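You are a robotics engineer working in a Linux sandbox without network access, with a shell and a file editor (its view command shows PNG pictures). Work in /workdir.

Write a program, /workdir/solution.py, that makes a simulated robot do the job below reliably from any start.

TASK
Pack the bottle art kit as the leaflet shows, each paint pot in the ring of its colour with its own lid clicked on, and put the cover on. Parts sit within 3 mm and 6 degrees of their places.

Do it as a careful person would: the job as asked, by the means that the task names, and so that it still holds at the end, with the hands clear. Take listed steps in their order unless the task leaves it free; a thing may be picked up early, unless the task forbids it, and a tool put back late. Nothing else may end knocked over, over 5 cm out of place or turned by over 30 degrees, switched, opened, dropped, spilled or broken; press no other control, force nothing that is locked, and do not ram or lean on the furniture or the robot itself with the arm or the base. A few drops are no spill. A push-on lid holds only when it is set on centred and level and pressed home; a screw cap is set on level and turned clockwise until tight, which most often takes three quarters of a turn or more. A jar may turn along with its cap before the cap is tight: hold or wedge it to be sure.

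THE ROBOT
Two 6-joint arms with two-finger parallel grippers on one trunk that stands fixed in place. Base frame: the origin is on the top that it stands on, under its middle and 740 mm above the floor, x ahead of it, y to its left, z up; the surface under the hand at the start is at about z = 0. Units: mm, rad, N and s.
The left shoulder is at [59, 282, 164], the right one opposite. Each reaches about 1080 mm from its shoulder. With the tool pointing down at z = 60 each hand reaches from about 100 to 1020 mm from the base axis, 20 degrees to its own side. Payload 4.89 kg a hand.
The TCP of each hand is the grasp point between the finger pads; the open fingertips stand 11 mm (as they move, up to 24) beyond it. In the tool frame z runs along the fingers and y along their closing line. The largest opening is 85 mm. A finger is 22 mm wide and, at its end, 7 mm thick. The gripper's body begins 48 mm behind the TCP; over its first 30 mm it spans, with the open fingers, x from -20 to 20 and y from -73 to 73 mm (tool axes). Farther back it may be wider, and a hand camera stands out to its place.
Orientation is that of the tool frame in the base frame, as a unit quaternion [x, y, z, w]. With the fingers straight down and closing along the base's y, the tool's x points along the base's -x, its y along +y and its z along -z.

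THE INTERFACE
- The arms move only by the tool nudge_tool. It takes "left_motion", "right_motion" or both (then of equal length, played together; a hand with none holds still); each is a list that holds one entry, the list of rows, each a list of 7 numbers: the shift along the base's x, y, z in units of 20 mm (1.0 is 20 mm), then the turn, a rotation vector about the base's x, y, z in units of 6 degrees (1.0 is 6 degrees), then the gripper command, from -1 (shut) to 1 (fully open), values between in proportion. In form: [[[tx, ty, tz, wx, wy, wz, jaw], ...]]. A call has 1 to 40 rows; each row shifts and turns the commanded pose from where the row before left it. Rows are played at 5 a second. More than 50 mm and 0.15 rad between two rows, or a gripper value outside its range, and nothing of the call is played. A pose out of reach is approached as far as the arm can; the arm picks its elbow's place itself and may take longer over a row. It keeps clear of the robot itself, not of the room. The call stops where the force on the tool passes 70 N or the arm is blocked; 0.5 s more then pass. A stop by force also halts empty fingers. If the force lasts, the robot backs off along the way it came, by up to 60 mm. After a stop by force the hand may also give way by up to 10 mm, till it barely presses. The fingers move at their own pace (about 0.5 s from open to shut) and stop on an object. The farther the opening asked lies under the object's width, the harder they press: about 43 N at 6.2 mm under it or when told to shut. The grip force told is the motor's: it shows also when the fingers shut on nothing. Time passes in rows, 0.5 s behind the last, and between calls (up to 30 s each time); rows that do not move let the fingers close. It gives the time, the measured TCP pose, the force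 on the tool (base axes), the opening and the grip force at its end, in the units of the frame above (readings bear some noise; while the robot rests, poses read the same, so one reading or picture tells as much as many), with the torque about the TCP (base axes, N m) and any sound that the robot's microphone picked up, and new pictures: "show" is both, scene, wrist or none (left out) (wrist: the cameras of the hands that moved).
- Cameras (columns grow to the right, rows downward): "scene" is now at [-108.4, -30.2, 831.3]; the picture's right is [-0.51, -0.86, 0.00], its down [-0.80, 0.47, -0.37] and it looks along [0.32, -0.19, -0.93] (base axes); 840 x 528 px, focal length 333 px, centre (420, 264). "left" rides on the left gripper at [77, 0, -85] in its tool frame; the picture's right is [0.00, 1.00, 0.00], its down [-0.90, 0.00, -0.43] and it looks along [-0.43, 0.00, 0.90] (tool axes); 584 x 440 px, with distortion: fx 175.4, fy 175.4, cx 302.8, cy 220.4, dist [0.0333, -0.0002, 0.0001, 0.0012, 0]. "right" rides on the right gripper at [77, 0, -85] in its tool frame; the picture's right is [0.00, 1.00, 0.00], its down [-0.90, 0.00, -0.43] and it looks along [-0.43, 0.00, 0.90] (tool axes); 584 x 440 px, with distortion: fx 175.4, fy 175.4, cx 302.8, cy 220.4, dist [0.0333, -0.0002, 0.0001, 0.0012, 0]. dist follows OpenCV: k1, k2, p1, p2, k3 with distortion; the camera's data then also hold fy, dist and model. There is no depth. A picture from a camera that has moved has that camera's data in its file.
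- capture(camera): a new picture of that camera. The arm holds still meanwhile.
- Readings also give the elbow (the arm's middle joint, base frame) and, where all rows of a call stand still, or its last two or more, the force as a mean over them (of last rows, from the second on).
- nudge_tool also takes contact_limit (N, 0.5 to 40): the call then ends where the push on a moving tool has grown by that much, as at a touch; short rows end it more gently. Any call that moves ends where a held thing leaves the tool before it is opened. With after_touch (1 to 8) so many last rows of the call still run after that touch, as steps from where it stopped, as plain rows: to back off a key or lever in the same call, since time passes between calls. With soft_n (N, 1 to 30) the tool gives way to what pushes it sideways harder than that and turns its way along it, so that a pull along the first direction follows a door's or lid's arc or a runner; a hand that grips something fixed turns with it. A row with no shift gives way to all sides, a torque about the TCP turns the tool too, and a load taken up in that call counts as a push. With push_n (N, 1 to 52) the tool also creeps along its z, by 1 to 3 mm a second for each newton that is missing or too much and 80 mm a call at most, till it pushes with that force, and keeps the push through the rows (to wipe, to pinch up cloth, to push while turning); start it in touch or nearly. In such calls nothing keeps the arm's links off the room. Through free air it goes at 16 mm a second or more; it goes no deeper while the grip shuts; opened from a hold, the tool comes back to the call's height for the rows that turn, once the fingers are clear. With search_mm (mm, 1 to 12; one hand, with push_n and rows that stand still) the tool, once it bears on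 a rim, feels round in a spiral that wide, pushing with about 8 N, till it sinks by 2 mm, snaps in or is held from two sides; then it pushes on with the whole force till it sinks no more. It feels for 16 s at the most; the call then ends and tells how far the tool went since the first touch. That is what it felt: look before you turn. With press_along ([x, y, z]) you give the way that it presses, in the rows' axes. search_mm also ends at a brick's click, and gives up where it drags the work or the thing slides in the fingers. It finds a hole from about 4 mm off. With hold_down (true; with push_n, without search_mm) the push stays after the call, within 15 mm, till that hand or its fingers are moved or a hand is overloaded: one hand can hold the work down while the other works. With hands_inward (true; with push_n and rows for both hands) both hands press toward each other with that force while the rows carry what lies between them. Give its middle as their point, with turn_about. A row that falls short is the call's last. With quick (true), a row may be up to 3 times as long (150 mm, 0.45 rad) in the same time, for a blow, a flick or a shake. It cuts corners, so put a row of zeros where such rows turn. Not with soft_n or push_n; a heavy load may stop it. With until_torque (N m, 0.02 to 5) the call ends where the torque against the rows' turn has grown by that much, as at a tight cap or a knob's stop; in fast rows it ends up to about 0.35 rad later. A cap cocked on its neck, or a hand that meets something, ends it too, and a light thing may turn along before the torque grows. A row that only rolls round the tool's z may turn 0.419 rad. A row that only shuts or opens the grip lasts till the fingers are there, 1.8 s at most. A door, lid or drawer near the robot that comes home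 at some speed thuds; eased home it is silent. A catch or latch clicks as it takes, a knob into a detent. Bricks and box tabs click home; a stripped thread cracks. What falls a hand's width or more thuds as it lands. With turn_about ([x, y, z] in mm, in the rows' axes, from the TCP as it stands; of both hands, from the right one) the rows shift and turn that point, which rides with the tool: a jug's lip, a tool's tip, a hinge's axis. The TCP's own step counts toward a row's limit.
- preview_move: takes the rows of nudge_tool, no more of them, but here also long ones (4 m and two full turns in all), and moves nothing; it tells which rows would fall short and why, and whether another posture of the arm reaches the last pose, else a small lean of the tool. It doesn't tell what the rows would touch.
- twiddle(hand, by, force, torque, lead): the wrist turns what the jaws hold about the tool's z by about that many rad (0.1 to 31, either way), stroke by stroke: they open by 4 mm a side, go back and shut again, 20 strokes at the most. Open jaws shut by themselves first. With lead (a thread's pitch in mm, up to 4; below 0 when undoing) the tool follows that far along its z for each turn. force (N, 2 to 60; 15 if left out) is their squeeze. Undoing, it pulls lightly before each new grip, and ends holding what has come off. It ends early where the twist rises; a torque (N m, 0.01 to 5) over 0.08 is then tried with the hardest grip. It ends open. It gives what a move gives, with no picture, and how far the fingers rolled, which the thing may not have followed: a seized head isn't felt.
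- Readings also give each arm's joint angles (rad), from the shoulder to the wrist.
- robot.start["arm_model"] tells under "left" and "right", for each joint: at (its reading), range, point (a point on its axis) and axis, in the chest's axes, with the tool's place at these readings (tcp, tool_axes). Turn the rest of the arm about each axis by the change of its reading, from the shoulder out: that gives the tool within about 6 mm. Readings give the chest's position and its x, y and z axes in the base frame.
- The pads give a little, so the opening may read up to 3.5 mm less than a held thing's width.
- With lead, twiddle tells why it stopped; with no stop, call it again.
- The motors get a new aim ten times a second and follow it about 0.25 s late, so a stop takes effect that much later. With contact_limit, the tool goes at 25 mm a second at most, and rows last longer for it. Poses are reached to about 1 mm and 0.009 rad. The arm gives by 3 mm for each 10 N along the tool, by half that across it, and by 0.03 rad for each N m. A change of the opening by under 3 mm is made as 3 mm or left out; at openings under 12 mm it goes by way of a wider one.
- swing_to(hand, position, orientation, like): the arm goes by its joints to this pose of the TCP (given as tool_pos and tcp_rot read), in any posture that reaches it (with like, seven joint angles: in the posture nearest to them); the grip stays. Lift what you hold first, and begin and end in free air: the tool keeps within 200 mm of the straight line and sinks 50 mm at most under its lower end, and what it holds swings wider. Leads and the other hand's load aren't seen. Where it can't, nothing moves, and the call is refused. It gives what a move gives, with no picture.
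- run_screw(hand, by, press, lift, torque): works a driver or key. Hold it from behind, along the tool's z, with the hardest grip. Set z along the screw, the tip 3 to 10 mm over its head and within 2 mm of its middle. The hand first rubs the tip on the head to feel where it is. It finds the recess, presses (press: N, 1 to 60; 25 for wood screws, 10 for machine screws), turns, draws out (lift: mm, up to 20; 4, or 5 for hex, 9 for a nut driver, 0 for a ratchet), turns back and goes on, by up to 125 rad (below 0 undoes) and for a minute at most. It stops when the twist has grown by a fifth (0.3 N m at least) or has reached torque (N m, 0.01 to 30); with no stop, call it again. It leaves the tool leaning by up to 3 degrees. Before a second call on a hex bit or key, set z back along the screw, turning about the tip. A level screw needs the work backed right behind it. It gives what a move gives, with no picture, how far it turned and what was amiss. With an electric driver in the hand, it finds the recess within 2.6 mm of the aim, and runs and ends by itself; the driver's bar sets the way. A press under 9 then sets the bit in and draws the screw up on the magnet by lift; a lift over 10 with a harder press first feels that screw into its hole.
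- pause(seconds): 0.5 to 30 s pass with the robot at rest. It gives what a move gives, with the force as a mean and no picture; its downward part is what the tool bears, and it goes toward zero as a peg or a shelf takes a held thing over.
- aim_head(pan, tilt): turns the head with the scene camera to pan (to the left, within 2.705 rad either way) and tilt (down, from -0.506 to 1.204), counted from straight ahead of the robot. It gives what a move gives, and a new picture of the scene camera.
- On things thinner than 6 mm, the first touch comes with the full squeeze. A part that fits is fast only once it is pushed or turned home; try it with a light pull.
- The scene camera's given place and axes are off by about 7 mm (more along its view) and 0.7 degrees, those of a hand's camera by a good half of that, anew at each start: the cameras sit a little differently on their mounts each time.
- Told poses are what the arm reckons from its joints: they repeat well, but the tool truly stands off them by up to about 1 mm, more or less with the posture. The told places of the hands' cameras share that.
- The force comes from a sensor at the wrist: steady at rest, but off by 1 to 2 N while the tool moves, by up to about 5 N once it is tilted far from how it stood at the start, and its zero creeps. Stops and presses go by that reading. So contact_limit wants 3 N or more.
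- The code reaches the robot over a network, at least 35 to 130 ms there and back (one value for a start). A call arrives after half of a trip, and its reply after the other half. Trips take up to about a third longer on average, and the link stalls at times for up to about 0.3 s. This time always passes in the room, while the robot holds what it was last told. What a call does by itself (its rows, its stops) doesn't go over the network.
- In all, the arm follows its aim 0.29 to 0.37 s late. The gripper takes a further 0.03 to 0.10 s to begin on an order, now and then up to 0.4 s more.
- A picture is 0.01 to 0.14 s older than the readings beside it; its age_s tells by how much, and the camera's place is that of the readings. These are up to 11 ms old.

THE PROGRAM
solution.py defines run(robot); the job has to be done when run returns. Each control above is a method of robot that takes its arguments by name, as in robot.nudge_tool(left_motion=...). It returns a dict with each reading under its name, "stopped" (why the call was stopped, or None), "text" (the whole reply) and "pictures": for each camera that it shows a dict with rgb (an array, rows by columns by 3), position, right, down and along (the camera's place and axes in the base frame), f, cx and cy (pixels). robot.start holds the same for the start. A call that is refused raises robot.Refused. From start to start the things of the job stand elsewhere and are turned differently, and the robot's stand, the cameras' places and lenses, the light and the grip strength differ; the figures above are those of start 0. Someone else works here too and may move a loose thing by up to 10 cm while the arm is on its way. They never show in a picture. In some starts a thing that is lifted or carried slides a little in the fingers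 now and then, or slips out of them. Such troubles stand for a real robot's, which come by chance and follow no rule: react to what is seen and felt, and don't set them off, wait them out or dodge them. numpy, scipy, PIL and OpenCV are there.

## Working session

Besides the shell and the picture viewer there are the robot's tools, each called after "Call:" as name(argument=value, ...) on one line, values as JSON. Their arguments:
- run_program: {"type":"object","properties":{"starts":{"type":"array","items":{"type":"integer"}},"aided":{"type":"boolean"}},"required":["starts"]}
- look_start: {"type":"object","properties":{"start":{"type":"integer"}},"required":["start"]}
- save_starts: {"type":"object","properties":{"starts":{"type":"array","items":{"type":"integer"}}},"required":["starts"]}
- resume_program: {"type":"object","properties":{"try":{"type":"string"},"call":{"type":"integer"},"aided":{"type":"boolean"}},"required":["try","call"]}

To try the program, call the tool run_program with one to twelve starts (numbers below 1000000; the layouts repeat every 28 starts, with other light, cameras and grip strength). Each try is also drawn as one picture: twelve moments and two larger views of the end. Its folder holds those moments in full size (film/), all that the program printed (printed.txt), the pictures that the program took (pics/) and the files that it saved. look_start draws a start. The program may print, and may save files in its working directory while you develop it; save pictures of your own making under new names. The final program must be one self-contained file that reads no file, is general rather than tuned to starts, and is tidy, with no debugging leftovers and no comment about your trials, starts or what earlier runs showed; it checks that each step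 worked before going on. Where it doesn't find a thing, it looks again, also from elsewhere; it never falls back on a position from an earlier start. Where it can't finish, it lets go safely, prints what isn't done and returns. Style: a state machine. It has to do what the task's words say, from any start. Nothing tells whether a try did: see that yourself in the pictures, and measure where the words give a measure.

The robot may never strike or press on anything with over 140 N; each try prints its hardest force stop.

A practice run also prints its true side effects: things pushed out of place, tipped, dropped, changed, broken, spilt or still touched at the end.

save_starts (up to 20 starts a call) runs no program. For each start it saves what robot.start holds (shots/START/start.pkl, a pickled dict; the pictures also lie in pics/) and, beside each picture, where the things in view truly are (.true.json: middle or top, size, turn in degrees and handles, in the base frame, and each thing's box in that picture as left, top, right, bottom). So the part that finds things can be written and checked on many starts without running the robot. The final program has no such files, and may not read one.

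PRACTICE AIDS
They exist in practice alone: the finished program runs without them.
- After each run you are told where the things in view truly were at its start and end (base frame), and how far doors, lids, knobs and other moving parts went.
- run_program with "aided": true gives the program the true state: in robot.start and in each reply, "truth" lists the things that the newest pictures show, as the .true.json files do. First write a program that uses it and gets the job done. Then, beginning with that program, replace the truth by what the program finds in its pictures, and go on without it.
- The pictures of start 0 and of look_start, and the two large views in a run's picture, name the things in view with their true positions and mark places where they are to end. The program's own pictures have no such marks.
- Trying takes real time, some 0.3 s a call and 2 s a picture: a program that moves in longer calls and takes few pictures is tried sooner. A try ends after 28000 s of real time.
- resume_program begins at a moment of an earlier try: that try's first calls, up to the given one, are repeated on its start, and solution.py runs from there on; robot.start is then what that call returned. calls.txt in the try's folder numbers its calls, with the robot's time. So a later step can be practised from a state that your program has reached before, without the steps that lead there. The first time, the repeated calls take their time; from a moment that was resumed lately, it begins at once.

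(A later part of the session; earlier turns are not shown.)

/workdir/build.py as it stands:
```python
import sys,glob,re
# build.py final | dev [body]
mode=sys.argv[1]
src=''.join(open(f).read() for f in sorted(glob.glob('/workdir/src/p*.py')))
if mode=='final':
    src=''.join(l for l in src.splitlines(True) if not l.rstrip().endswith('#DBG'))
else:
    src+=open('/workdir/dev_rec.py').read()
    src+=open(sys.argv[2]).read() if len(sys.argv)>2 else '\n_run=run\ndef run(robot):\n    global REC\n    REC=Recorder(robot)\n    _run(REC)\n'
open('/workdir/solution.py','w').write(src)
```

```bash
cd /workdir && grep -B3 -A3 "LOST" runs/036*/log.txt | cut -c1-210; cat src/p6_find.py
```

```text
runs/036_start162/log.txt-  INSERT white pot 0 drop 3.62 force [-0.5, -0.1, 1.2] [0.26, 3.33, 0.09]
runs/036_start162/log.txt-  case 0.98 210.23 [-0.03, -0.07, -0.28, 0.08, 0.01, 0.03]
runs/036_start162/log.txt-  check 208 False 0.57 40.99 [0.05, -0.22, -1.32, 0.18, -0.0, 0.0] [0.23, -1.32, 0.18] T[110, -193, 29] y-41 t4 T[159, -193, 26] y6 t4
runs/036_start162/log.txt:LOST white pot
runs/036_start162/log.txt-found white pot 0.7 0.65 [110.02, -193.33, 30.68] tilt 4.38 True T[110, -193, 29] y-41 t4
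runs/036_start162/log.txt-CHOOSE white pot 216 378 [0.61, 1.26, 0.61]
runs/036_start162/log.txt-CHOOSE red pot 216 378 [315.24, -8.32, 3.79]
--
runs/036_start169/log.txt-  hold 0.36 22.12 [0.16, 0.01, 0.04, -0.0, 0.0, 0.0]
runs/036_start169/log.txt-  grip 116 17.3 [0.33, -0.22, -0.18] [-0.1, -0.6, 1.5]
runs/036_start169/log.txt-SETBACK 116 the fingers did not close on the yellow lid 
runs/036_start169/log.txt:LOST yellow lid
runs/036_start169/log.txt-found yellow lid 0.72 0.75 [376.17, 271.22, 14.06] tilt 0.0 False T[376, 271, 14] y-94 t0
runs/036_start169/log.txt-CHOOSE yellow lid 126 225 [292.67, -32.03, 0.07]
runs/036_start169/log.txt-  plan yellow lid cost 0.02 lean [0.0] open 49 spot None
--
runs/036_start170/log.txt-  grip 165 28.1 [-0.56, -0.44, 0.57] [-0.1, -0.8, 0.8]
runs/036_start170/log.txt-  call 167 [146.0, 81.4, 92.9] F [-0.2, 0.3, -0.3] w 13.6 stopped in row 14 (right hand): the held thing left the tool; the commanded pose is now th []
runs/036_start170/log.txt-SETBACK 167 the load has moved in the fingers 
runs/036_start170/log.txt:LOST white pot
runs/036_start170/log.txt-found white pot 0.74 0.94 [128.47, 97.16, 14.77] tilt 90.17 False T[128, 97, 14] y-99 t90
runs/036_start170/log.txt-CHOOSE white pot 176 295 [225.7, -17.92, 89.86]
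runs/036_start170/log.txt-  plan white pot cost 15.5 lean [33.63] open 46 spot [0.0, 0.0, 1.0, 296.06, 56.52, 9.0]
--
runs/036_start179/log.txt-CHOOSE red lid 261 471 [308.98, -50.04, 3.91]
runs/036_start179/log.txt-  plan red lid cost 0.07 lean [0.0] open 49 spot None
runs/036_start179/log.txt-  look 263 False 0.08 49.25 [-0.5, -0.26, 0.6] [449.54, 94.57, 14.5] T[446, 159, 14] y18 t0
runs/036_start179/log.txt:LOST red lid
runs/036_start179/log.txt-found red lid 0.96 0.96 [443.27, 186.96, 14.23] tilt 0.0 False T[444, 187, 14] y20 t0
runs/036_start179/log.txt-CHOOSE red lid 271 482 [380.39, -48.91, 3.91]
runs/036_start179/log.txt-  plan red lid cost 0.02 lean [0.0] open 49 spot None


# ---------------------------------------------------------------------------
# Finding things by their colours
# ---------------------------------------------------------------------------
BOARD_COLOUR = np.array([180.0, 155.0, 125.0])
HUES = {'red': (12, 0.35, 0.65), 'purple': (66, 0.25, 0.5), 'blue': (134, 0.25, 0.5),       # angle and chroma ramp
        'green': (221, 0.25, 0.5), 'yellow': (277, 0.5, 0.85), 'orange': (321, 0.45, 0.7)}


def ramp(values, low, high):
    return np.clip((values - low) / (high - low), 0, 1)


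def add_layers(view, balance):
    """For each paint, how well each pixel agrees with it (0 to 1)."""
    rgb = cv2.GaussianBlur(view.image, (0, 0), 0.7) * balance + 8
    red, blue = np.log(rgb[..., 0] / rgb[..., 1]), np.log(rgb[..., 2] / rgb[..., 1])
    chroma, angle, warmth = np.hypot(red, blue), np.arctan2(blue, red) / DEG, red - blue

    def off_hue(hue):
        return np.abs((angle - hue + 180) % 360 - 180)

    def against_surroundings(level):
        small = cv2.resize(np.clip(level, 0, 255).astype(np.uint8), None,
                           fx=0.25, fy=0.25, interpolation=cv2.INTER_AREA)
        hidden = cv2.resize(view.free, small.shape[::-1], interpolation=cv2.INTER_NEAREST) == 0
        small[hidden] = np.median(small[~hidden])
        return level / np.maximum(cv2.resize(cv2.medianBlur(small, 29), level.shape[::-1]), 1)

    light, pale = against_surroundings(rgb.max(2)), against_surroundings(rgb.min(2))
    layers = {name: ramp(off_hue(hue), 28, 16) * ramp(chroma, low, high) for name, (hue, low, high) in HUES.items()}
    dull = ramp(chroma, 0.4, 0.3)
    layers['white'] = ramp(pale, 1.05, 1.35) * ramp(chroma, 0.3, 0.15)
    layers['black'] = ramp(light, 0.62, 0.42) * ramp(chroma, 0.35, 0.2)
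    layers['sponge'] = ramp(light, 0.8, 0.6) * ramp(light, 0.2, 0.32) * ramp(warmth, 0.38, 0.22) * dull
    layers['wood'] = ramp(warmth, 0.12, 0.25) * ramp(chroma, 0.55, 0.4) * ramp(off_hue(305), 40, 25)
    layers['handle'] = ramp(light, 0.92, 0.72) * ramp(red, 0.12, 0.22) * ramp(chroma, 0.7, 0.5) * ramp(blue, 0.1, 0)
    layers['metal'] = ramp(warmth, 0.36, 0.2) * dull
    view.layers = {name: layer.astype(np.float16) for name, layer in layers.items()}


def colour_balance(views):
    """Gains that give the board its usual colour; most of the table in front of the robot is board."""
    points = np.array([(x, y, BOARD_TOP) for x in range(200, 480, 12) for y in range(-420, 220, 12)], float)
    colours = np.vstack([view.lookup(view.image, view.project(points[view.sees(points)])) for view in views]) + 1
    warmth = np.log(colours[:, 0] / colours[:, 2])
    board = colours[(warmth > np.percentile(warmth, 45)) & (warmth < np.percentile(warmth, 90))]
    gains = BOARD_COLOUR / np.median(board, 0)
    return (gains / gains[1]).astype(np.float32)


def find_board(views):
    points = []
    for view in views:
        solid = cv2.erode(((view.layers['wood'] > 0.6) * view.free).astype(np.uint8), np.ones((5, 5)))
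        rows, columns = np.nonzero(solid[::4, ::4])
        spots = view.at_height(4 * np.column_stack([columns, rows]), BOARD_TOP) if len(rows) else np.zeros((0, 3))
        points.append(spots[np.linalg.norm(spots[:, :2] - view.eye[:2], axis=1) < 260])
    points = np.vstack(points)
    best = None
    for yaw in np.arange(-8, 8.1, 1) * DEG:
        local = carry(turn(-yaw * Z), points)
        cells = np.histogram2d(local[:, 0], local[:, 1], (np.arange(0, 700, 4), np.arange(-800, 640, 4)))[0] > 0
        cells = cv2.dilate(cells.astype(np.float32), np.ones((3, 3)))
        filled = cv2.boxFilter(cells, -1, (215, 85), borderType=cv2.BORDER_CONSTANT)
        filled = cv2.GaussianBlur(filled, (0, 0), 2)
        i, j = np.unravel_index(filled.argmax(), filled.shape)
        if best is None or filled.max() > best[0]:
            best = filled.max(), turn(yaw * Z) @ shift(4 * i + 2 + BOARD.half[0], 4 * j - 798, 0)
    return fit_board(best[1], views) if best[0] > 0.4 else None


def fit_board(guess, views):
    spread, reaches = (20, 20, 0.01, 0.01, 0.01, 3), (12, 9, 6, 4, 3, 2, 2)
    return Fit(BOARD_LINES, guess, views, guess @ BOARD.pose, spread, reaches=reaches).pose


def find_leaflet(board, views):
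    """How far to the left of the board's middle the leaflet stands: its paper is warmer in colour than the table."""
    steps, tints = np.arange(-400, 401, 4.0), []
    for y in steps:
        points = carry(board @ LEAFLET_LEAN, [(0, y, up) for up in range(30, 90, 6)])
        colours = np.vstack([view.lookup(view.image, view.project(points[view.sees(points)]))
                             for view in views if np.linalg.norm(view.eye - points[0]) < 380] + [np.zeros((1, 3))]) + 5
        tints.append(np.median(np.log(colours[:, 0] / colours[:, 1])))
    tints = np.clip(tints, *np.percentile(tints, (20, 70)))
    return steps[np.convolve(tints - tints.mean(), np.ones(int(LEAFLET_WIDTH / 4) + 1), 'same').argmax()]


def own_paint(thing):
    return {DAUBER: 'sponge', COVER: 'handle', CASE: 'yellow'}.get(thing.kind, thing.colour)


def colour_match(thing, view, pose, offsets):
    """How well the view's colours bear out the thing at the pose, shifted by each of the offsets."""
    def mean(paint, points):
        if not len(points):
            return 0.0
        pixels = view.project(carry(pose, points) + offsets[:, None])
        seen = view.lookup(view.free, pixels)
        total = (view.lookup(view.layers[paint], pixels) * seen).sum(1, float)
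        return total / np.maximum(seen.sum(1), 0.5 * len(points))

    if thing.kind is CASE:
        return sum(mean(colour, circle(17.8, 0, 20, well)) - mean(colour, circle(24, 0, 20, well))
                   for colour, well in WELLS.items()) / len(WELLS)
    points, paints, halo = thing.kind.mesh.patches(carry(inverse(pose), view.eye))
    own = own_paint(thing)
    mine = np.isin(paints, ('own', own))
    score = mean(own, points[mine]) - mean(own, halo)
    if mine.all():
        return score
    other = paints[~mine][0]
    score = 0.75 * score + 0.25 * mean(other, points[~mine]) - 0.35 * mean(own, points[~mine])
    if thing.kind in (POT, DAUBER) and thing.missed_at:     # after a fall only a bottom or a handle may show
        by_rest = mean(other, points[~mine]) - mean(other, halo) - 0.5 * mean(other, points[mine])
        score = np.maximum(score, 0.75 * by_rest)
    return score


def attitudes(kind):
    """The ways in which a thing of this kind may rest, and the point of it at the middle of its own colour."""
    def around(count, tilt=0, span=360):
        return [tipped(k * span / count, tilt) for k in range(count)]
    return {POT: (around(1) + around(16, 90), (0, 0, 16)), LID: (around(1) + around(4, 28), (0, 0, 8)),
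            DAUBER: (around(1) + around(12, 100), (0, 0, 8)), BRUSH: (around(60, 90), (0, 0, -19)),
            BOTTLE: (around(24), (-8, 0, 12)), COVER: (around(12, span=180), (0, 0, 67)),
            CASE: (around(60), (*WELLS['yellow'], 0))}[kind]


def resting(world, kind, pose):
    """The pose, raised or lowered so that the thing stands on what is under its middle."""
    if kind in (CASE, COVER):
        level = BOARD_TOP
    else:
        level = world.ground(carry(pose, kind.middle[None]))[0]
        level += RACK_HEIGHT * (kind is BRUSH and level == BOARD_TOP)
        if kind is LID and tilt_of(pose) > 0.2:
            level = 0.0
    return raised(pose, level - carry(pose, kind.skin)[:, 2].min())


def hiders_of(world, seen):
    """What may stand between the camera and a thing. The cover is clear but for its handle."""
    solids = [solid for thing in world.things() if thing is not seen for solid in thing.solids()[thing.kind is COVER:]]
    return solids + [cradle.at(seen.pose) for cradle in CRADLES if seen.kind is CASE]


def best_views(world, thing, views, place, count=4):
    """The views that show the place best."""
    solids = ROBOT_BODY + world.fixtures + world.part(COVER, 'clear').solids()[:thing.kind is not COVER]
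    around = circle(10, 0, 6) + place
    rated = []
    for view in views:
        steepness = unit(view.eye - place)[2]
        if steepness > 0.55 and view.sees(around).all():
            ray = np.linspace(place + 12 * unit(view.eye - place), view.eye, 24)
            if min(solid.distance(ray).min() for solid in solids) > 0:
                rated.append((steepness / np.linalg.norm(view.eye - place), view))
    return [view for _, view in sorted(rated, key=lambda item: -item[0])[:count]]


def proposals(world, thing, views, paint, rises=(0,)):
    """Free places where patches of the paint show, the likeliest first; at the thing's usual height plus the rises."""
    height = {CASE: 30, COVER: 76, BRUSH: 24}.get(thing.kind, 20)
    spots, nearby = [np.zeros((0, 3))], []
    for view in views:
        mask = ((view.layers[paint] > 0.45) * view.free).astype(np.uint8)
        nearby.append(cv2.dilate(view.layers[paint].astype(np.float32), np.ones((11, 11))))
        mask = cv2.morphologyEx(mask, cv2.MORPH_CLOSE, np.ones((3, 3)))
        _, _, stats, centres = cv2.connectedComponentsWithStats(mask)
        keep = np.flatnonzero((stats[1:, 4] > 14) & (stats[1:, 4] < 12000)) + 1
        if len(keep):
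            places = np.vstack([view.at_height(centres[keep[np.argsort(-stats[keep, 4])]], height + rise)
                                for rise in rises])
            spots.append(places[np.linalg.norm(places[:, :2] - view.eye[:2], axis=1) < 300])
    spots = np.vstack(spots)
    if not len(spots):
        return []
    taken = [(solid, -8) for solid in world.fixtures + ROBOT_BODY + [cloth.at(world.board) for cloth in CLOTHS]]
    taken += [(cradle.at(world.case.pose), 2) for cradle in CRADLES if paint == 'wood']
    taken += [(solid, -1) for other in world.things() if other not in (thing, world.case) for solid in other.solids()]
    spots = spots[np.all([solid.distance(spots) > limit for solid, limit in taken]
                         + [WORK_AREA.at(world.board).distance(spots) < 0], 0)]
    weights = np.array([view.sees(spots) * unit(view.eye - spots)[:, 2] ** 3 for view in views])
    votes = np.array([view.lookup(layer, view.project(spots)) for view, layer in zip(views, nearby)])
    chosen = []
    for place in spots[np.argsort(-(votes * weights).sum(0) / (weights.sum(0) + 0.1))]:
        if all(np.linalg.norm(place - other) > 12 for other in chosen):
            chosen.append(place)
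    return chosen[:100]


def grid(half, step):
    steps = np.arange(-half, half + 0.01, step)
    return np.array([(x, y, 0.0) for x in steps for y in steps])


def slide_to_match(thing, views, poses, offsets):
    """The best of the poses and offsets by colour, as (score, pose)."""
    scores = np.array([np.mean([colour_match(thing, view, pose, offsets) for view in views], 0) for pose in poses])
    i, j = np.unravel_index(scores.argmax(), scores.shape)
    return scores[i, j], shift(offsets[j]) @ poses[i]


def colour_score(thing, views, pose):
    return slide_to_match(thing, views, [pose], np.zeros((1, 3)))[0]


def candidates(world, thing, views, rises=(0,)):
    """Where the colours may show the thing, at its usual height plus the rises: (score, pose, views), best first."""
    kind = thing.kind
    turns, anchor = attitudes(kind)
    found = []
    for place in proposals(world, thing, views, own_paint(thing)):
        shown = best_views(world, thing, views, place)
        if shown:
            poses = [resting(world, kind, shift(place) @ attitude @ shift(-np.array(anchor))) for attitude in turns]
            offsets = np.vstack([grid(12, 3) + rise * Z for rise in rises])
            matches = [slide_to_match(thing, shown[:3], [pose], offsets) for pose in poses]
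            best = sorted(matches, key=lambda match: -match[0])[:4 if kind in (POT, BOTTLE) else 1]
            for score, pose in best + matches[:1]:
                if score > 0.12:
                    step = 360 / len(turns) / 3
                    angles = (0,) if kind.round and tilt_of(pose) < 0.6 else (-step, 0, step)
                    showing = best_views(world, thing, views, carry(pose, anchor)) or shown
                    pose = pose if len(rises) > 1 else resting(world, kind, pose)
                    nearby = [pivoted(pose, carry(pose, kind.middle), angle * DEG * Z) for angle in angles]
                    found.append((*slide_to_match(thing, showing, nearby, grid(3, 1.5)), showing))
    return most_distinct(found)


def most_distinct(found):
    """Of (score, pose, views) that are alike, the best; best first."""
< truncated lines 267-311 >
...         for guess in guesses]
        fit = max(fits, key=lambda fit: fit.support)
        if not floats(world, part, fit.pose):
            yield fit, shown


def fit_resting(world, part, pose, views):
    """Fits a part that lies about; it counts as standing flat unless the edges tell otherwise."""
    kind, shape, hiders = part.kind, outline_of(part), hiders_of(world, part)
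    lean = {LID: 15, COVER: 2, BRUSH: 2, BOTTLE: 4}.get(kind, 6)
    frame = shift(carry(pose, kind.middle))
    fit = Fit(shape, pose, views, frame, (3, 3, 3, lean, lean, 6), hiders, (4, 3, 3, 2, 2, 1.5, 1.5))
    if kind is not BRUSH and tilt_of(fit.pose) < 50 * DEG:
        middle = carry(fit.pose, kind.middle)
        level = resting(world, kind, pivoted(fit.pose, middle, rotvec_of(swing(fit.pose[:3, 2], Z))))
        flat = Fit(shape, level, views, shift(middle), (3, 3, 0.4, 0.01, 0.01, 0.01 if kind.round else 6), hiders)
        cannot_lean_so = kind in (POT, DAUBER) and tilt_of(fit.pose) < 12 * DEG
        if cannot_lean_so or flat.support > fit.support - (0.03 if kind is COVER else 0.08):
            return flat
    return fit


def head_contrast(pose, view):
    """How much a brush's head, at this pose, stands out from what lies on both sides of it."""
    axis, side = carry(pose, np.outer(range(44, 73, 2), Z)), unit(np.cross(pose[:3, 2], view.eye - pose[:3, 3]))
    head, *beside = (view.lookup(view.image, view.project(axis + away * side)) for away in (0, -8, 8))
    return np.mean(np.minimum(np.linalg.norm(beside - head, axis=2).min(0), 40) * view.sees(axis))


def collides(world, part, pose):
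    """Whether the part, at this pose, would reach into another thing. The hollow cover may have fallen over things."""
    if part.kind is COVER and part.missed_at:
        return False
    core = carry(pose, part.kind.middle + 0.6 * (part.kind.skin - part.kind.middle))
    local = carry(inverse(world.case.pose), core)
    beside_wells = np.linalg.norm(local[:, None, :2] - [*WELLS.values(), DAUBER_HOLE], axis=2).min(1) > 15
    others = [solid for other in world.parts if other is not part for solid in other.solids()]
    return (any((solid.distance(local[beside_wells]) < 0).any() for solid in CASE_BODY)
            or any(solid.distance(core).min() < 0 for solid in others))


def floats(world, part, pose):
    """Whether the part, at this pose, would have nothing to lie on."""
    skin = carry(pose, np.vstack([solid.skin(6) for solid in part.kind.solids]))
    return min(solid.distance(skin).min() for solid in world.space(part).loose) > 3.5


def fit_seated(world, part, pose, views):
    """Fits a part that sits in a seat of the case, where it has little play sideways."""
    frame = shift(carry(pose, part.kind.middle)) @ turn(rotvec_of(world.case.pose))
    spread = {BRUSH: (3, 0.7, 0.7, 0.01, 1, 1), BOTTLE: (1, 1, 2, 2, 1.5, 1.5),
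              COVER: (1.5, 1.5, 2, 1, 1, 1)}.get(part.kind, (0.5, 0.5, 2, 1, 1, 0.01))
    return Fit(outline_of(part), pose, views, frame, spread, hiders_of(world, part))


def fills_seat(part, views, pose):
    """Whether the colours bear out a pot or a lid in the case, whose rings mimic them. An open pot has a pale rim."""
    pot = pose @ shift(0, 0, -LID_SEAT * (part.kind is LID))
    rim, mouth = carry(pot, circle(11, 30, 24)), carry(pot, np.vstack([circle(radius, 30, 12) for radius in (3, 6, 8)]))
    own = np.mean([view.lookup(view.layers[part.colour], view.project(mouth)) for view in views])
    palest = [[np.median(view.lookup(view.image, view.project(points)).min(1)) + 5 for points in (rim, mouth)]
              for view in views]
    is_open = np.median([a / b for a, b in palest]) > 1.3
    return (own > 0.35 or part.colour == 'black') and (is_open == (part.kind is POT) or part.colour == 'white')


def check_seated(world, part, pose, views):
    """A part that was put into its seat as the views show it, as (borne out, fit)."""
    fit = fit_seated(world, part, pose, views)
    if part.kind not in (POT, LID):
        return fit.support > 0.45, fit
    shown = best_views(world, part, views, carry(pose, (0, 0, part.kind.skin[:, 2].max())))
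    return not shown or fills_seat(part, shown, fit.pose), fit


def seats(world, part):
    """The seats of the case in which the part may have come to sit."""
    if part.kind is POT:
        return [world.case.pose @ shift(*well, -WELL_DEPTH)
                for colour, well in WELLS.items() if not world.part(POT, colour).packed]
    return [world.case.pose @ part.place] if part.kind is not LID or world.part(POT, part.colour).packed else []


# A pose at which a part may be: how well the colours and the edges bear it out, and whether it is a seat of the case.
Offer = namedtuple('Offer', 'colour support part pose seated')


def loose_offers(world, part, views):
    found = candidates(world, part, views, (0, -RACK_HEIGHT) if part.kind is BRUSH else (0,))
    found = found[:24 if part.colour == 'white' else 8]
    fits = [(fit_resting(world, part, pose, shown), shown, 0.0) for _, pose, shown in found]
    if part.missed_at:
        fits += [(fit, shown, 0.08) for fit, shown in tumbled_fits(world, part, views)]
    for fit, shown, handicap in fits:
        pose = fit.pose
        if part.kind is BRUSH:
            pose = max(pose, pose @ HANDLE_REVERSED, key=lambda way: sum(head_contrast(way, view) for view in shown))
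        doubts = sum(np.linalg.norm(carry(pose, part.kind.middle) - place) < 10 for place in part.missed_at)
        yield Offer(colour_score(part, shown, pose), fit.support - handicap - 0.1 * min(doubts, 2), part, pose, False)


def seated_offers(world, part, views):
    for seat in seats(world, part):
        shown = best_views(world, part, views, carry(seat, part.kind.middle) + 10 * Z)
        if shown:
            fit = fit_seated(world, part, seat, shown)
            if part.kind is POT or part.kind is LID and part.colour != 'white':
                yield Offer(0.7 * fills_seat(part, shown, fit.pose), fit.support, part, fit.pose, True)
            else:
                yield Offer(colour_score(part, shown, fit.pose) + 0.3, fit.support - 0.15, part, fit.pose, True)


def identify(world, parts, views, least=0.5):
    """Gives the parts that the views show with `least` support their poses; big ones first: they rule places out."""
    for kinds in ((COVER,), (BOTTLE, BRUSH), (POT, LID), (DAUBER,)):
        offers = []
        for part in (part for part in parts if part.kind in kinds):
            offers += loose_offers(world, part, views)
            if world.surveyed:
                offers += seated_offers(world, part, views)
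        world.offers += offers  #DBG
        for colour, support, part, pose, seated in sorted(offers, key=lambda each: -each.colour - 1.5 * each.support):
            if part.pose is None and colour > 0.2 and support > least and (seated or not collides(world, part, pose)):
                part.pose = pose
                LOG('found', str(part), colour, support, part.middle(), 'tilt', tilt_of(pose) / DEG, seated, TRUE(part))  #DBG


def fit_case(world, view, guess, spread, reaches):
    return Fit(CASE_LINES, guess, [view], guess, spread, hiders_of(world, world.case), reaches)


def sight_case(world, view, guess):
    """The case as one view shows it, where the guess may be off by a finger's width; None if it is not borne out."""
    offsets = np.vstack([grid(18, 2) + z * Z for z in range(-15, 16, 3)])
    rocked = [pivoted(guess, guess[:3, 3], angle * DEG * Y) for angle in (-4, 0, 4)]
    pose = slide_to_match(world.case, [view], rocked, offsets)[1]
    fit = fit_case(world, view, pose, (4, 4, 6, 3, 3, 3), (3, 3, 2.5, 2.5, 2, 2, 1.5, 1.5))
    return fit if fit.support > 0.7 else None


def calibrate(world, told, close_views, far_views):
    """How the camera truly sits on the hand, and the case's pose, from views of the case with the hand turned.

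    None if too few of the views show the case clearly.
    """
    guess, sights = world.case.pose, []
    rings = carry(guess, [(*well, 0) for well in WELLS.values()])
    for view, slack in [(view, 0.15) for view in close_views] + [(view, 0.8) for view in far_views]:
        fit = view.sees(rings).sum() >= 4 and sight_case(world, view, guess)
        if fit:
            noise = fit.covariance + np.diag(np.array([slack] * 3 + [0.1 * DEG] * 3) ** 2)
            sights.append((view, fit.pose, np.linalg.cholesky(np.linalg.inv(noise)).T))
    if sum(view in close_views for view, _, _ in sights) < 3:
        return None
    foot = np.array([(x, y, -FOAM_TOP) for x in np.linspace(-126, 126, 9) for y in np.linspace(-81, 81, 82)])
    on_board = world.ground(carry(sights[0][1], foot), with_case=False) > 0

    def misfit(change):
        mount, case = told @ motion(change[:6]), guess @ motion(change[6:])
        errors = [inverse(case) @ view.tool @ mount @ inverse(view.camera) @ pose for view, pose, _ in sights]
        sunk = np.percentile(carry(case, foot[on_board])[:, 2] - BOARD_TOP, 50 if tilt_of(case) < 1.2 * DEG else 0)
        return np.concatenate([change[:6] / ([5.0] * 3 + [0.4 * DEG] * 3), [sunk / 0.3]]
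                              + [weigh @ np.r_[error[:3, 3], rotvec_of(error)]
                                 for error, (_, _, weigh) in zip(errors, sights)])

    change = least_squares(misfit, np.zeros(12), loss='soft_l1', f_scale=2, x_scale=[1, 1, 1, DEG, DEG, DEG] * 2).x
    LOG('calibrated', len(sights), change[:3], change[3:6] / DEG, np.abs(misfit(change)).max())  #DBG
    return told @ motion(change[:6]), guess @ motion(change[6:])


# ---------------------------------------------------------------------------
# Keeping track of things that have been found
# ---------------------------------------------------------------------------
def track_case(world, view, covered=False):
    """Brings the case's pose up to date; tells whether the view bears it out. Through the cover its edges are faint."""
    case, least = world.case, 0.5 if covered else 0.65
    fit = fit_case(world, view, case.pose, (1.5, 1.5, 1, 1, 1, 1), (2.5, 2, 1.5, 1.5))
    if fit.support < least + 0.15:          # it may have rocked on the board's edge, or been pushed
        rocked = fit_case(world, view, case.pose, (4, 4, 6, 3, 3, 3), (5, 4, 3, 3, 2.5, 2, 1.5, 1.5))
        for other in (rocked, sight_case(world, view, case.pose)):
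            if other and other.support > max(fit.support + 0.05, 0.7):
                fit = other
    LOG('  case', fit.support, fit.length, (lambda d: np.r_[d[:3, 3], rotvec_of(d) / DEG])(inverse(case.pose) @ fit.pose))  #DBG
    if fit.support > least:
        world.set_case(fit.pose)
    return fit.support > least


def refit(world, part, view):
    """A loose part's pose as one more view shows it, as (borne out, fit)."""
    pose = slide_to_match(part, [view], [part.pose], grid(6, 1.5))[1]
    frame = shift(part.middle())
    lean = 0.01 if tilt_of(part.pose) < 0.5 * DEG else 1.5
    spread = (2.5, 2.5, 0.4 + lean / 3, lean, lean, 0.01 if part.kind.round and tilt_of(part.pose) < 0.5 * DEG else 3)
    fits = [Fit(outline_of(part), guess, [view], frame, spread, hiders_of(world, part)) for guess in (part.pose, pose)]
    fit = fits[1] if fits[1].support > fits[0].support + 0.03 else fits[0]
    skin, ray = carry(fit.pose, part.kind.skin), view.eye - carry(fit.pose, part.kind.middle)
    sunk = world.ground(skin, with_case=False).min() - skin[:, 2].min()
    fit.pose = raised(fit.pose, max(sunk, 0), ray / ray[2])
    return fit.support + colour_score(part, [view], fit.pose) / 2 > 0.62, fit


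# By how many degrees a part may swing between the pads.
SWINGS = [0] + [sign * angle for angle in (4, 9, 15, 22, 29, 36, 44) for sign in (1, -1)]


class Hold:
    """How a part sits in the hand: its pose in the tool frame, and its outline as the camera saw it there."""

    def __init__(self, world, part, width, view, guess):
        self.world, self.part, self.width = world, part, width
        self.pads = shift(0, 0, fingertip(width) - 6)
        hiders = hiders_of(world, part)
        fit = Fit(outline_of(part), view.tool @ guess, [view], view.tool @ self.pads,
                  (0.5, 0.15, 0.35, 0.2, 0.4, 0.4), hiders, (2.5, 2, 1.5, 1.5))
        self.pose = inverse(view.tool) @ fit.pose
        self.outline = traced(view, outline_of(part), fit.pose, hiders)
        if len(self.outline.points) < 15:
            self.pose, self.outline = guess, outline_of(part)
        self.first_pose = self.pose
        LOG('  hold', fit.support, fit.length, fit.change * (1, 1, 1, 57, 57, 57))  #DBG

    def has_slid(self):
        change = inverse(self.pads) @ self.pose @ inverse(self.first_pose) @ self.pads
        return np.linalg.norm(change[:3, 3]) > 1.6 or angle_of(change) > 5 * DEG

    def measure(self, view, seated):
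        """Follows the part if it has slid or swung between the pads; tells whether the view shows it."""
        part, frame, pose = self.part, view.tool @ self.pads, view.tool @ self.pose
        hiders = hiders_of(self.world, part)
        play = 4 if part.kind is BOTTLE else 1      # across the fingers: the pads may squeeze it along its taper

        def merit(fit):             # a shift across the fingers is unlikely, and looks much like one along them
            change = inverse(frame) @ fit.pose @ inverse(pose) @ frame
            return fit.support - 0.005 * angle_of(change) / DEG - 0.05 * abs(change[0, 3]) / play

        firm = slid = Fit(self.outline, pose, [view], frame, (0.3, 0.2, 0.3, 0.1, 0.3, 0.3), hiders, (1.5, 1.5))
        if firm.support < (0.5 if seated else 0.75):
            steps = np.array([(x, 0, z) for x in range(-2 * play, 2 * play + 1) for z in range(-8, 13)])
            slides = steps @ frame[:3, :3].T
            angles = [angle for angle in SWINGS if part.kind.round or abs(angle) < 10]
            swung = [pivoted(pose, frame[:3, 3], angle * DEG * frame[:3, 1]) for angle in angles]
            scores = np.array([edge_match(view, self.outline, each, slides) for each in swung])
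            scores += 0.3 * np.array([colour_match(part, view, each, slides) for each in swung])
            scores -= 0.025 * np.abs(steps[:, 0]) / play
            guesses = [shift(slides[row.argmax()]) @ each for row, each in zip(scores, swung)]
            guesses = [pose, guesses[0]] + [guesses[i] for i in np.argsort(-scores.max(1))[:2] if i]
            spread, reaches = (0.4 * play, 0.2, 2, 0.2, 2, 0.6), (2.5, 2, 1.5, 1.5)
            slid = max((Fit(self.outline, each, [view], frame, spread, hiders, reaches) for each in guesses), key=merit)
        self.dbg = firm, slid  #DBG
        LOG('  held', firm.support, firm.length, '| loose', slid.support, (lambda d: np.r_[d[:3, 3], rotvec_of(d) / DEG])(inverse(frame) @ slid.pose @ inverse(pose) @ frame), 'SLID' * int(merit(slid) > firm.support + 0.16))  #DBG
        if merit(slid) > firm.support + 0.16:
            self.pose = inverse(view.tool) @ slid.pose
        return max(firm.support, slid.support) > 0.4
```

```bash
cd /workdir && cp -r src src_v5 && cat b_drop.py && python3 build.py dev b_drop.py
```

```text
_run=run
_carry=Job.carry
def _dropping(self):
    rng=_RNG; part=self.part
    i=self.world.parts.index(part)
    if self.transfer.spot is None and not self.tries[part,'dropped'] and i>=_FIRST and self.holding():
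        self.tries[part,'dropped']=1
        if rng.random()<(_P if part.kind is not COVER else 0.7):
            ways=self.transfer.places(self.hold.pose)
            if ways:
                for _ in range(8):
                    xy=carry(self.world.case.pose,(rng.uniform(-120,120),rng.uniform(-75,75),0))
                    tool=raised(ways[0][1],ABOVE_PLACE+8)
                    if rng.random()<0.6 or part.kind is COVER:
                        u=rng.uniform(0.1,0.9); xy=(1-u)*self.arm.pose()[:3,3]+u*tool[:3,3]; tool[2,3]=max(tool[2,3],self.arm.pose()[2,3])+10
                    mid=carry(tool@self.hold.pose,part.kind.middle)
                    tool=shift((xy-mid)*(1,1,0))@tool
                    if self.go([tool]) is not None:
                        self.arm.set_opening(part.kind.width+12)
                        LOG('DROPPED',REC.n,str(part),carry(inverse(self.world.case.pose),xy))
                        raise Trouble(f'test drop of the {part}')
    return _carry(self)
Job.carry=_dropping
MOST_SETBACKS=60
def run(robot):
    global REC,_RNG,_FIRST,_P
    _RNG=np.random.default_rng(int(robot.start['pictures']['right']['rgb'].sum()))
    _FIRST=int(_RNG.choice(FIRSTS)); _P=0.3
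    REC=Recorder(robot)
    _run(REC)
FIRSTS=[0]
```

Call:
run_program(starts=[171,172,173,175,176,177], aided=true)

```text
start 171: the program ran to its end; ended at 738 s after 459 calls; force stops 0; side effects: none; picture: runs/037_start171/film.png
truly, at the start (base frame, mm): kit case middle [217.0, -45.0, 26.0], turned -8.0 degrees; blue kit pot middle [297.0, 207.0, 24.0], turned -132.0 degrees; yellow kit pot middle [46.0, 121.0, 15.0], turned 74.0 degrees; green kit pot middle [304.0, 307.0, 24.0], turned 85.0 degrees; red kit pot middle [222.0, 242.0, 24.0], turned -90.0 degrees; white kit pot middle [169.0, 167.0, 24.0], turned -76.0 degrees; black kit pot middle [224.0, 187.0, 24.0], turned 35.0 degrees; practice bottle middle [431.0, -48.0, 19.0], turned -5.0 degrees; sponge dauber middle [355.0, -170.0, 29.0], turned -180.0 degrees; orange kit brush middle [222.0, -348.0, 24.0], turned -90.0 degrees; purple kit brush middle [272.0, -348.0, 24.0], turned -90.0 degrees; clear kit cover middle [417.0, -358.0, 45.0], turned -90.0 degrees; blue kit pot lid middle [388.0, 177.0, 14.0], turned -94.0 degrees; yellow kit pot lid middle [455.0, 246.0, 14.0], turned 134.0 degrees; green kit pot lid middle [430.0, 301.0, 14.0], turned -5.0 degrees; red kit pot lid middle [479.0, 83.0, 14.0], turned 176.0 degrees
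truly, at the end (base frame, mm): kit case middle [218.0, -45.0, 26.0], turned -8.0 degrees; blue kit pot middle [132.0, 20.0, 33.0], turned -48.0 degrees; green kit pot middle [224.0, 6.0, 33.0], turned 167.0 degrees; red kit pot middle [125.0, -25.0, 33.0], turned 173.0 degrees; black kit pot middle [218.0, -39.0, 33.0], turned 179.0 degrees; practice bottle middle [310.0, -38.0, 33.0], turned -9.0 degrees; sponge dauber middle [263.0, -23.0, 38.0], turned 36.0 degrees; orange kit brush middle [217.0, -79.0, 40.0], turned -8.0 degrees; purple kit brush middle [213.0, -105.0, 40.0], turned -8.0 degrees; clear kit cover middle [218.0, -44.0, 54.0], turned -8.0 degrees; blue kit pot lid middle [132.0, 20.0, 46.0], turned 10.0 degrees; yellow kit pot lid middle [177.0, 14.0, 46.0], turned -55.0 degrees; green kit pot lid middle [224.0, 6.0, 46.0], turned -134.0 degrees; red kit pot lid middle [125.0, -25.0, 46.0], turned 46.0 degrees; white kit pot lid middle [172.0, -32.0, 46.0], turned 1.0 degrees; black kit pot lid middle [218.0, -39.0, 46.0], turned -10.0 degrees
Setback: test drop of the yellow lid.
Setback: the yellow lid does not sink onto its pot, and is taken to be upside down.
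Setback: test drop of the blue lid.
Setback: test drop of the red lid.
Setback: test drop of the clear cover.
The kit is packed and covered.

start 172: the program ran to its end; ended at 1016 s after 551 calls; force stops 0; side effects: none; picture: runs/037_start172/film.png
truly, at the start (base frame, mm): kit case middle [262.0, -178.0, 26.0], turned -90.0 degrees; blue kit pot middle [241.0, 198.0, 24.0], turned 79.0 degrees; yellow kit pot middle [91.0, -6.0, 15.0], turned 77.0 degrees; green kit pot middle [318.0, 122.0, 24.0], turned 148.0 degrees; red kit pot middle [118.0, 66.0, 15.0], turned 125.0 degrees; white kit pot middle [175.0, 78.0, 24.0], turned -123.0 degrees; black kit pot middle [287.0, 12.0, 24.0], turned -90.0 degrees; practice bottle middle [434.0, -142.0, 19.0], turned 86.0 degrees; sponge dauber middle [469.0, -290.0, 29.0], turned 120.0 degrees; purple kit brush middle [272.0, -448.0, 24.0], turned -90.0 degrees; clear kit cover middle [417.0, -458.0, 45.0], turned -90.0 degrees; blue kit pot lid middle [393.0, -38.0, 14.0], turned -18.0 degrees; yellow kit pot lid middle [525.0, 123.0, 5.0], turned -3.0 degrees; green kit pot lid middle [381.0, 46.0, 14.0], turned 108.0 degrees; red kit pot lid middle [346.0, 224.0, 14.0], turned 3.0 degrees; white kit pot lid middle [438.0, 197.0, 14.0], turned 118.0 degrees
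truly, at the end (base frame, mm): kit case middle [263.0, -178.0, 26.0], turned -90.0 degrees; green kit pot middle [314.0, -176.0, 33.0], turned 147.0 degrees; practice bottle middle [284.0, -267.0, 33.0], turned -90.0 degrees; sponge dauber middle [291.0, -220.0, 38.0], turned -97.0 degrees; orange kit brush middle [229.0, -183.0, 40.0], turned -90.0 degrees; purple kit brush middle [203.0, -182.0, 40.0], turned -90.0 degrees; clear kit cover middle [263.0, -178.0, 54.0], turned -90.0 degrees; blue kit pot lid middle [314.0, -83.0, 46.0], turned -140.0 degrees; yellow kit pot lid middle [315.0, -129.0, 46.0], turned -49.0 degrees; green kit pot lid middle [314.0, -176.0, 46.0], turned -13.0 degrees; red kit pot lid middle [268.0, -83.0, 46.0], turned -68.0 degrees; white kit pot lid middle [268.0, -129.0, 46.0], turned 43.0 degrees; black kit pot lid middle [268.0, -178.0, 46.0], turned 27.0 degrees; kit project board middle [337.0, -178.0, 14.0], turned -90.0 degrees; art kit leaflet middle [617.0, -245.0, 133.0], turned -89.0 degrees
Setback: test drop of the green pot.
Setback: test drop of the blue lid.
Setback: the blue lid does not sink onto its pot, and is taken to be upside down.
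Setback: test drop of the white pot.
Setback: test drop of the red pot.
Setback: test drop of the black lid.
Setback: test drop of the sponge dauber.
Setback: test drop of the white bottle.
Setback: test drop of the purple brush.
Setback: the orange brush has shifted between the fingers.
The kit is packed and covered.

start 173: the program ran to its end; ended at 648 s after 369 calls; force stops 0; side effects: sk white on the floor; picture: runs/037_start173/film.png
truly, at the start (base frame, mm): kit case middle [262.0, -78.0, 26.0], turned -90.0 degrees; blue kit pot middle [337.0, 118.0, 24.0], turned -49.0 degrees; yellow kit pot middle [55.0, 136.0, 15.0], turned 168.0 degrees; green kit pot middle [118.0, 11.0, 15.0], turned 24.0 degrees; red kit pot middle [180.0, 224.0, 24.0], turned -173.0 degrees; white kit pot middle [44.0, 275.0, 15.0], turned 7.0 degrees; black kit pot middle [274.0, 285.0, 24.0], turned -94.0 degrees; practice bottle middle [419.0, 17.0, 19.0], turned 178.0 degrees; sponge dauber middle [330.0, -273.0, 29.0], turned 104.0 degrees; orange kit brush middle [222.0, -348.0, 24.0], turned -90.0 degrees; purple kit brush middle [272.0, -348.0, 24.0], turned -90.0 degrees; clear kit cover middle [428.0, -433.0, 45.0], turned -172.0 degrees; blue kit pot lid middle [375.0, 287.0, 14.0], turned 69.0 degrees; yellow kit pot lid middle [520.0, 175.0, 10.0], turned -83.0 degrees; green kit pot lid middle [372.0, 168.0, 14.0], turned 11.0 degrees; red kit pot lid middle [422.0, -73.0, 14.0], turned -122.0 degrees
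truly, at the end (base frame, mm): kit case middle [262.0, -78.0, 26.0], turned -90.0 degrees; blue kit pot middle [314.0, 18.0, 33.0], turned -4.0 degrees; yellow kit pot middle [314.0, -30.0, 33.0], turned -176.0 degrees; green kit pot middle [314.0, -77.0, 33.0], turned 147.0 degrees; red kit pot middle [180.0, 224.0, 24.0], turned -173.0 degrees; black kit pot middle [267.0, -76.0, 33.0], turned 87.0 degrees; practice bottle middle [419.0, 17.0, 19.0], turned 178.0 degrees; sponge dauber middle [330.0, -273.0, 29.0], turned 104.0 degrees; orange kit brush middle [222.0, -347.0, 24.0], turned -90.0 degrees; purple kit brush middle [272.0, -347.0, 24.0], turned -90.0 degrees; clear kit cover middle [428.0, -433.0, 45.0], turned -172.0 degrees; blue kit pot lid middle [314.0, 18.0, 46.0], turned 160.0 degrees; yellow kit pot lid middle [314.0, -30.0, 46.0], turned -96.0 degrees; green kit pot lid middle [314.0, -77.0, 46.0], turned -108.0 degrees; red kit pot lid middle [422.0, -73.0, 14.0], turned -123.0 degrees; white kit pot lid middle [467.0, 204.0, 14.0], turned 34.0 degrees
Setback: test drop of the green lid.
Setback: test drop of the black pot.
Setback: test drop of the white pot.
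Cannot go on: not found: white pot.
Not done: white pot, red pot, black lid, white lid, red lid, sponge dauber, white bottle, purple brush, orange brush, clear cover.

start 175: the program ran to its end; ended at 1064 s after 593 calls; force stops 0; side effects: none; picture: runs/037_start175/film.png
truly, at the start (base frame, mm): kit case middle [181.0, -153.0, 26.0], turned -180.0 degrees; blue kit pot middle [246.0, 231.0, 24.0], turned 54.0 degrees; yellow kit pot middle [196.0, 118.0, 24.0], turned -11.0 degrees; green kit pot middle [279.0, 296.0, 24.0], turned 141.0 degrees; red kit pot middle [41.0, 238.0, 15.0], turned -156.0 degrees; white kit pot middle [86.0, 122.0, 15.0], turned -88.0 degrees; black kit pot middle [287.0, 112.0, 24.0], turned -90.0 degrees; practice bottle middle [511.0, 208.0, 19.0], turned -119.0 degrees; sponge dauber middle [471.0, -193.0, 29.0], turned -163.0 degrees; orange kit brush middle [222.0, -348.0, 24.0], turned -90.0 degrees; purple kit brush middle [272.0, -348.0, 24.0], turned -90.0 degrees; clear kit cover middle [463.0, -411.0, 45.0], turned -10.0 degrees; blue kit pot lid middle [445.0, 1.0, 14.0], turned -63.0 degrees; yellow kit pot lid middle [394.0, 269.0, 14.0], turned 87.0 degrees; green kit pot lid middle [387.0, 182.0, 14.0], turned 71.0 degrees; red kit pot lid middle [461.0, 57.0, 14.0], turned 27.0 degrees
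truly, at the end (base frame, mm): kit case middle [182.0, -153.0, 26.0], turned -180.0 degrees; practice bottle middle [88.0, -175.0, 34.0], turned 173.0 degrees; sponge dauber middle [140.0, -181.0, 38.0], turned -13.0 degrees; orange kit brush middle [178.0, -119.0, 40.0], turned -180.0 degrees; purple kit brush middle [177.0, -93.0, 40.0], turned -179.0 degrees; clear kit cover middle [182.0, -153.0, 54.0], turned 1.0 degrees; blue kit pot lid middle [277.0, -204.0, 46.0], turned -63.0 degrees; yellow kit pot lid middle [231.0, -204.0, 46.0], turned -168.0 degrees; green kit pot lid middle [184.0, -204.0, 46.0], turned -94.0 degrees; red kit pot lid middle [277.0, -157.0, 46.0], turned 57.0 degrees; white kit pot lid middle [230.0, -157.0, 46.0], turned 32.0 degrees; black kit pot lid middle [182.0, -157.0, 46.0], turned -38.0 degrees; kit project board middle [337.0, -78.0, 14.0], turned -90.0 degrees
Setback: test drop of the green pot.
Setback: test drop of the yellow pot.
Setback: test drop of the blue pot.
Setback: the arm was held up on its way.
Setback: test drop of the red pot.
Setback: test drop of the black lid.
Setback: the black lid has shifted between the fingers.
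Setback: the black lid does not sink onto its pot, and is taken to be upside down.
Setback: test drop of the orange brush.
Setback: test drop of the clear cover.
The kit is packed and covered.

start 176: the program ran to its end; ended at 903 s after 521 calls; force stops 0; side effects: none; picture: runs/037_start176/film.png
truly, at the start (base frame, mm): kit case middle [262.0, 22.0, 26.0], turned -90.0 degrees; blue kit pot middle [302.0, 277.0, 24.0], turned 150.0 degrees; yellow kit pot middle [53.0, 264.0, 15.0], turned 18.0 degrees; green kit pot middle [108.0, 113.0, 15.0], turned 40.0 degrees; red kit pot middle [1.0, 179.0, 15.0], turned 77.0 degrees; white kit pot middle [190.0, 290.0, 24.0], turned -81.0 degrees; black kit pot middle [238.0, 327.0, 24.0], turned -115.0 degrees; practice bottle middle [444.0, 71.0, 19.0], turned -149.0 degrees; sponge dauber middle [381.0, -75.0, 29.0], turned -80.0 degrees; orange kit brush middle [222.0, -248.0, 24.0], turned -90.0 degrees; purple kit brush middle [272.0, -248.0, 24.0], turned -90.0 degrees; clear kit cover middle [494.0, -316.0, 45.0], turned 8.0 degrees; blue kit pot lid middle [363.0, 314.0, 14.0], turned 82.0 degrees; yellow kit pot lid middle [500.0, 349.0, 14.0], turned 167.0 degrees; green kit pot lid middle [427.0, 155.0, 14.0], turned 14.0 degrees; red kit pot lid middle [436.0, 352.0, 14.0], turned 83.0 degrees
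truly, at the end (base frame, mm): kit case middle [263.0, 23.0, 26.0], turned -90.0 degrees; blue kit pot middle [314.0, 118.0, 33.0], turned -152.0 degrees; green kit pot middle [314.0, 23.0, 33.0], turned 23.0 degrees; black kit pot middle [268.0, 24.0, 33.0], turned 80.0 degrees; practice bottle middle [283.0, -67.0, 33.0], turned -89.0 degrees; sponge dauber middle [291.0, -20.0, 38.0], turned 84.0 degrees; orange kit brush middle [229.0, 18.0, 40.0], turned -90.0 degrees; purple kit brush middle [203.0, 18.0, 40.0], turned -90.0 degrees; clear kit cover middle [262.0, 23.0, 54.0], turned 90.0 degrees; blue kit pot lid middle [314.0, 118.0, 46.0], turned 128.0 degrees; yellow kit pot lid middle [314.0, 71.0, 46.0], turned -137.0 degrees; green kit pot lid middle [314.0, 23.0, 46.0], turned -106.0 degrees; red kit pot lid middle [268.0, 118.0, 46.0], turned 37.0 degrees; white kit pot lid middle [268.0, 71.0, 46.0], turned 147.0 degrees; black kit pot lid middle [268.0, 24.0, 46.0], turned -55.0 degrees; kit project board middle [337.0, 22.0, 14.0], turned -90.0 degrees
Setback: test drop of the yellow pot.
Setback: test drop of the yellow lid.
Setback: test drop of the white pot.
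Setback: the white pot has shifted between the fingers.
Setback: test drop of the black lid.
Setback: the black lid does not sink onto its pot, and is taken to be upside down.
Setback: the load has moved in the fingers.
The kit is packed and covered.

start 177: the program ran to its end; ended at 988 s after 573 calls; force stops 0; side effects: none; picture: runs/037_start177/film.png
truly, at the start (base frame, mm): kit case middle [262.0, -78.0, 26.0], turned -90.0 degrees; blue kit pot middle [265.0, 300.0, 24.0], turned -75.0 degrees; yellow kit pot middle [168.0, 177.0, 24.0], turned 33.0 degrees; green kit pot middle [306.0, 208.0, 24.0], turned -60.0 degrees; red kit pot middle [203.0, 127.0, 24.0], turned 81.0 degrees; white kit pot middle [215.0, 325.0, 24.0], turned -160.0 degrees; black kit pot middle [323.0, 302.0, 24.0], turned 124.0 degrees; practice bottle middle [441.0, -47.0, 19.0], turned 60.0 degrees; sponge dauber middle [452.0, -161.0, 29.0], turned -39.0 degrees; orange kit brush middle [222.0, -348.0, 24.0], turned -90.0 degrees; purple kit brush middle [272.0, -348.0, 24.0], turned -90.0 degrees; clear kit cover middle [480.0, -473.0, 42.0], turned -158.0 degrees; blue kit pot lid middle [481.0, 219.0, 14.0], turned 136.0 degrees; yellow kit pot lid middle [386.0, 221.0, 14.0], turned -170.0 degrees; green kit pot lid middle [373.0, 86.0, 14.0], turned -76.0 degrees; red kit pot lid middle [423.0, 323.0, 14.0], turned 124.0 degrees
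truly, at the end (base frame, mm): kit case middle [262.0, -77.0, 26.0], turned -90.0 degrees; green kit pot middle [314.0, -76.0, 33.0], turned -60.0 degrees; black kit pot middle [268.0, -76.0, 33.0], turned -41.0 degrees; practice bottle middle [283.0, -167.0, 33.0], turned -90.0 degrees; sponge dauber middle [290.0, -119.0, 38.0], turned 94.0 degrees; orange kit brush middle [228.0, -78.0, 40.0], turned -89.0 degrees; purple kit brush middle [202.0, -82.0, 40.0], turned -90.0 degrees; clear kit cover middle [262.0, -78.0, 54.0], turned -90.0 degrees; blue kit pot lid middle [314.0, 18.0, 46.0], turned -165.0 degrees; yellow kit pot lid middle [314.0, -29.0, 46.0], turned 132.0 degrees; green kit pot lid middle [314.0, -76.0, 46.0], turned 165.0 degrees; red kit pot lid middle [268.0, 18.0, 46.0], turned 64.0 degrees; white kit pot lid middle [268.0, -29.0, 46.0], turned -151.0 degrees; black kit pot lid middle [268.0, -76.0, 46.0], turned -169.0 degrees; kit project board middle [337.0, -78.0, 14.0], turned -90.0 degrees; art kit leaflet middle [607.0, -78.0, 133.0], turned -90.0 degrees
Setback: test drop of the yellow lid.
Setback: the yellow lid does not sink onto its pot, and is taken to be upside down.
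Setback: test drop of the white pot.
Setback: test drop of the black lid.
Setback: the black lid does not sink onto its pot, and is taken to be upside down.
Setback: test drop of the red lid.
Setback: test drop of the sponge dauber.
Setback: test drop of the clear cover.
The kit is packed and covered.
```

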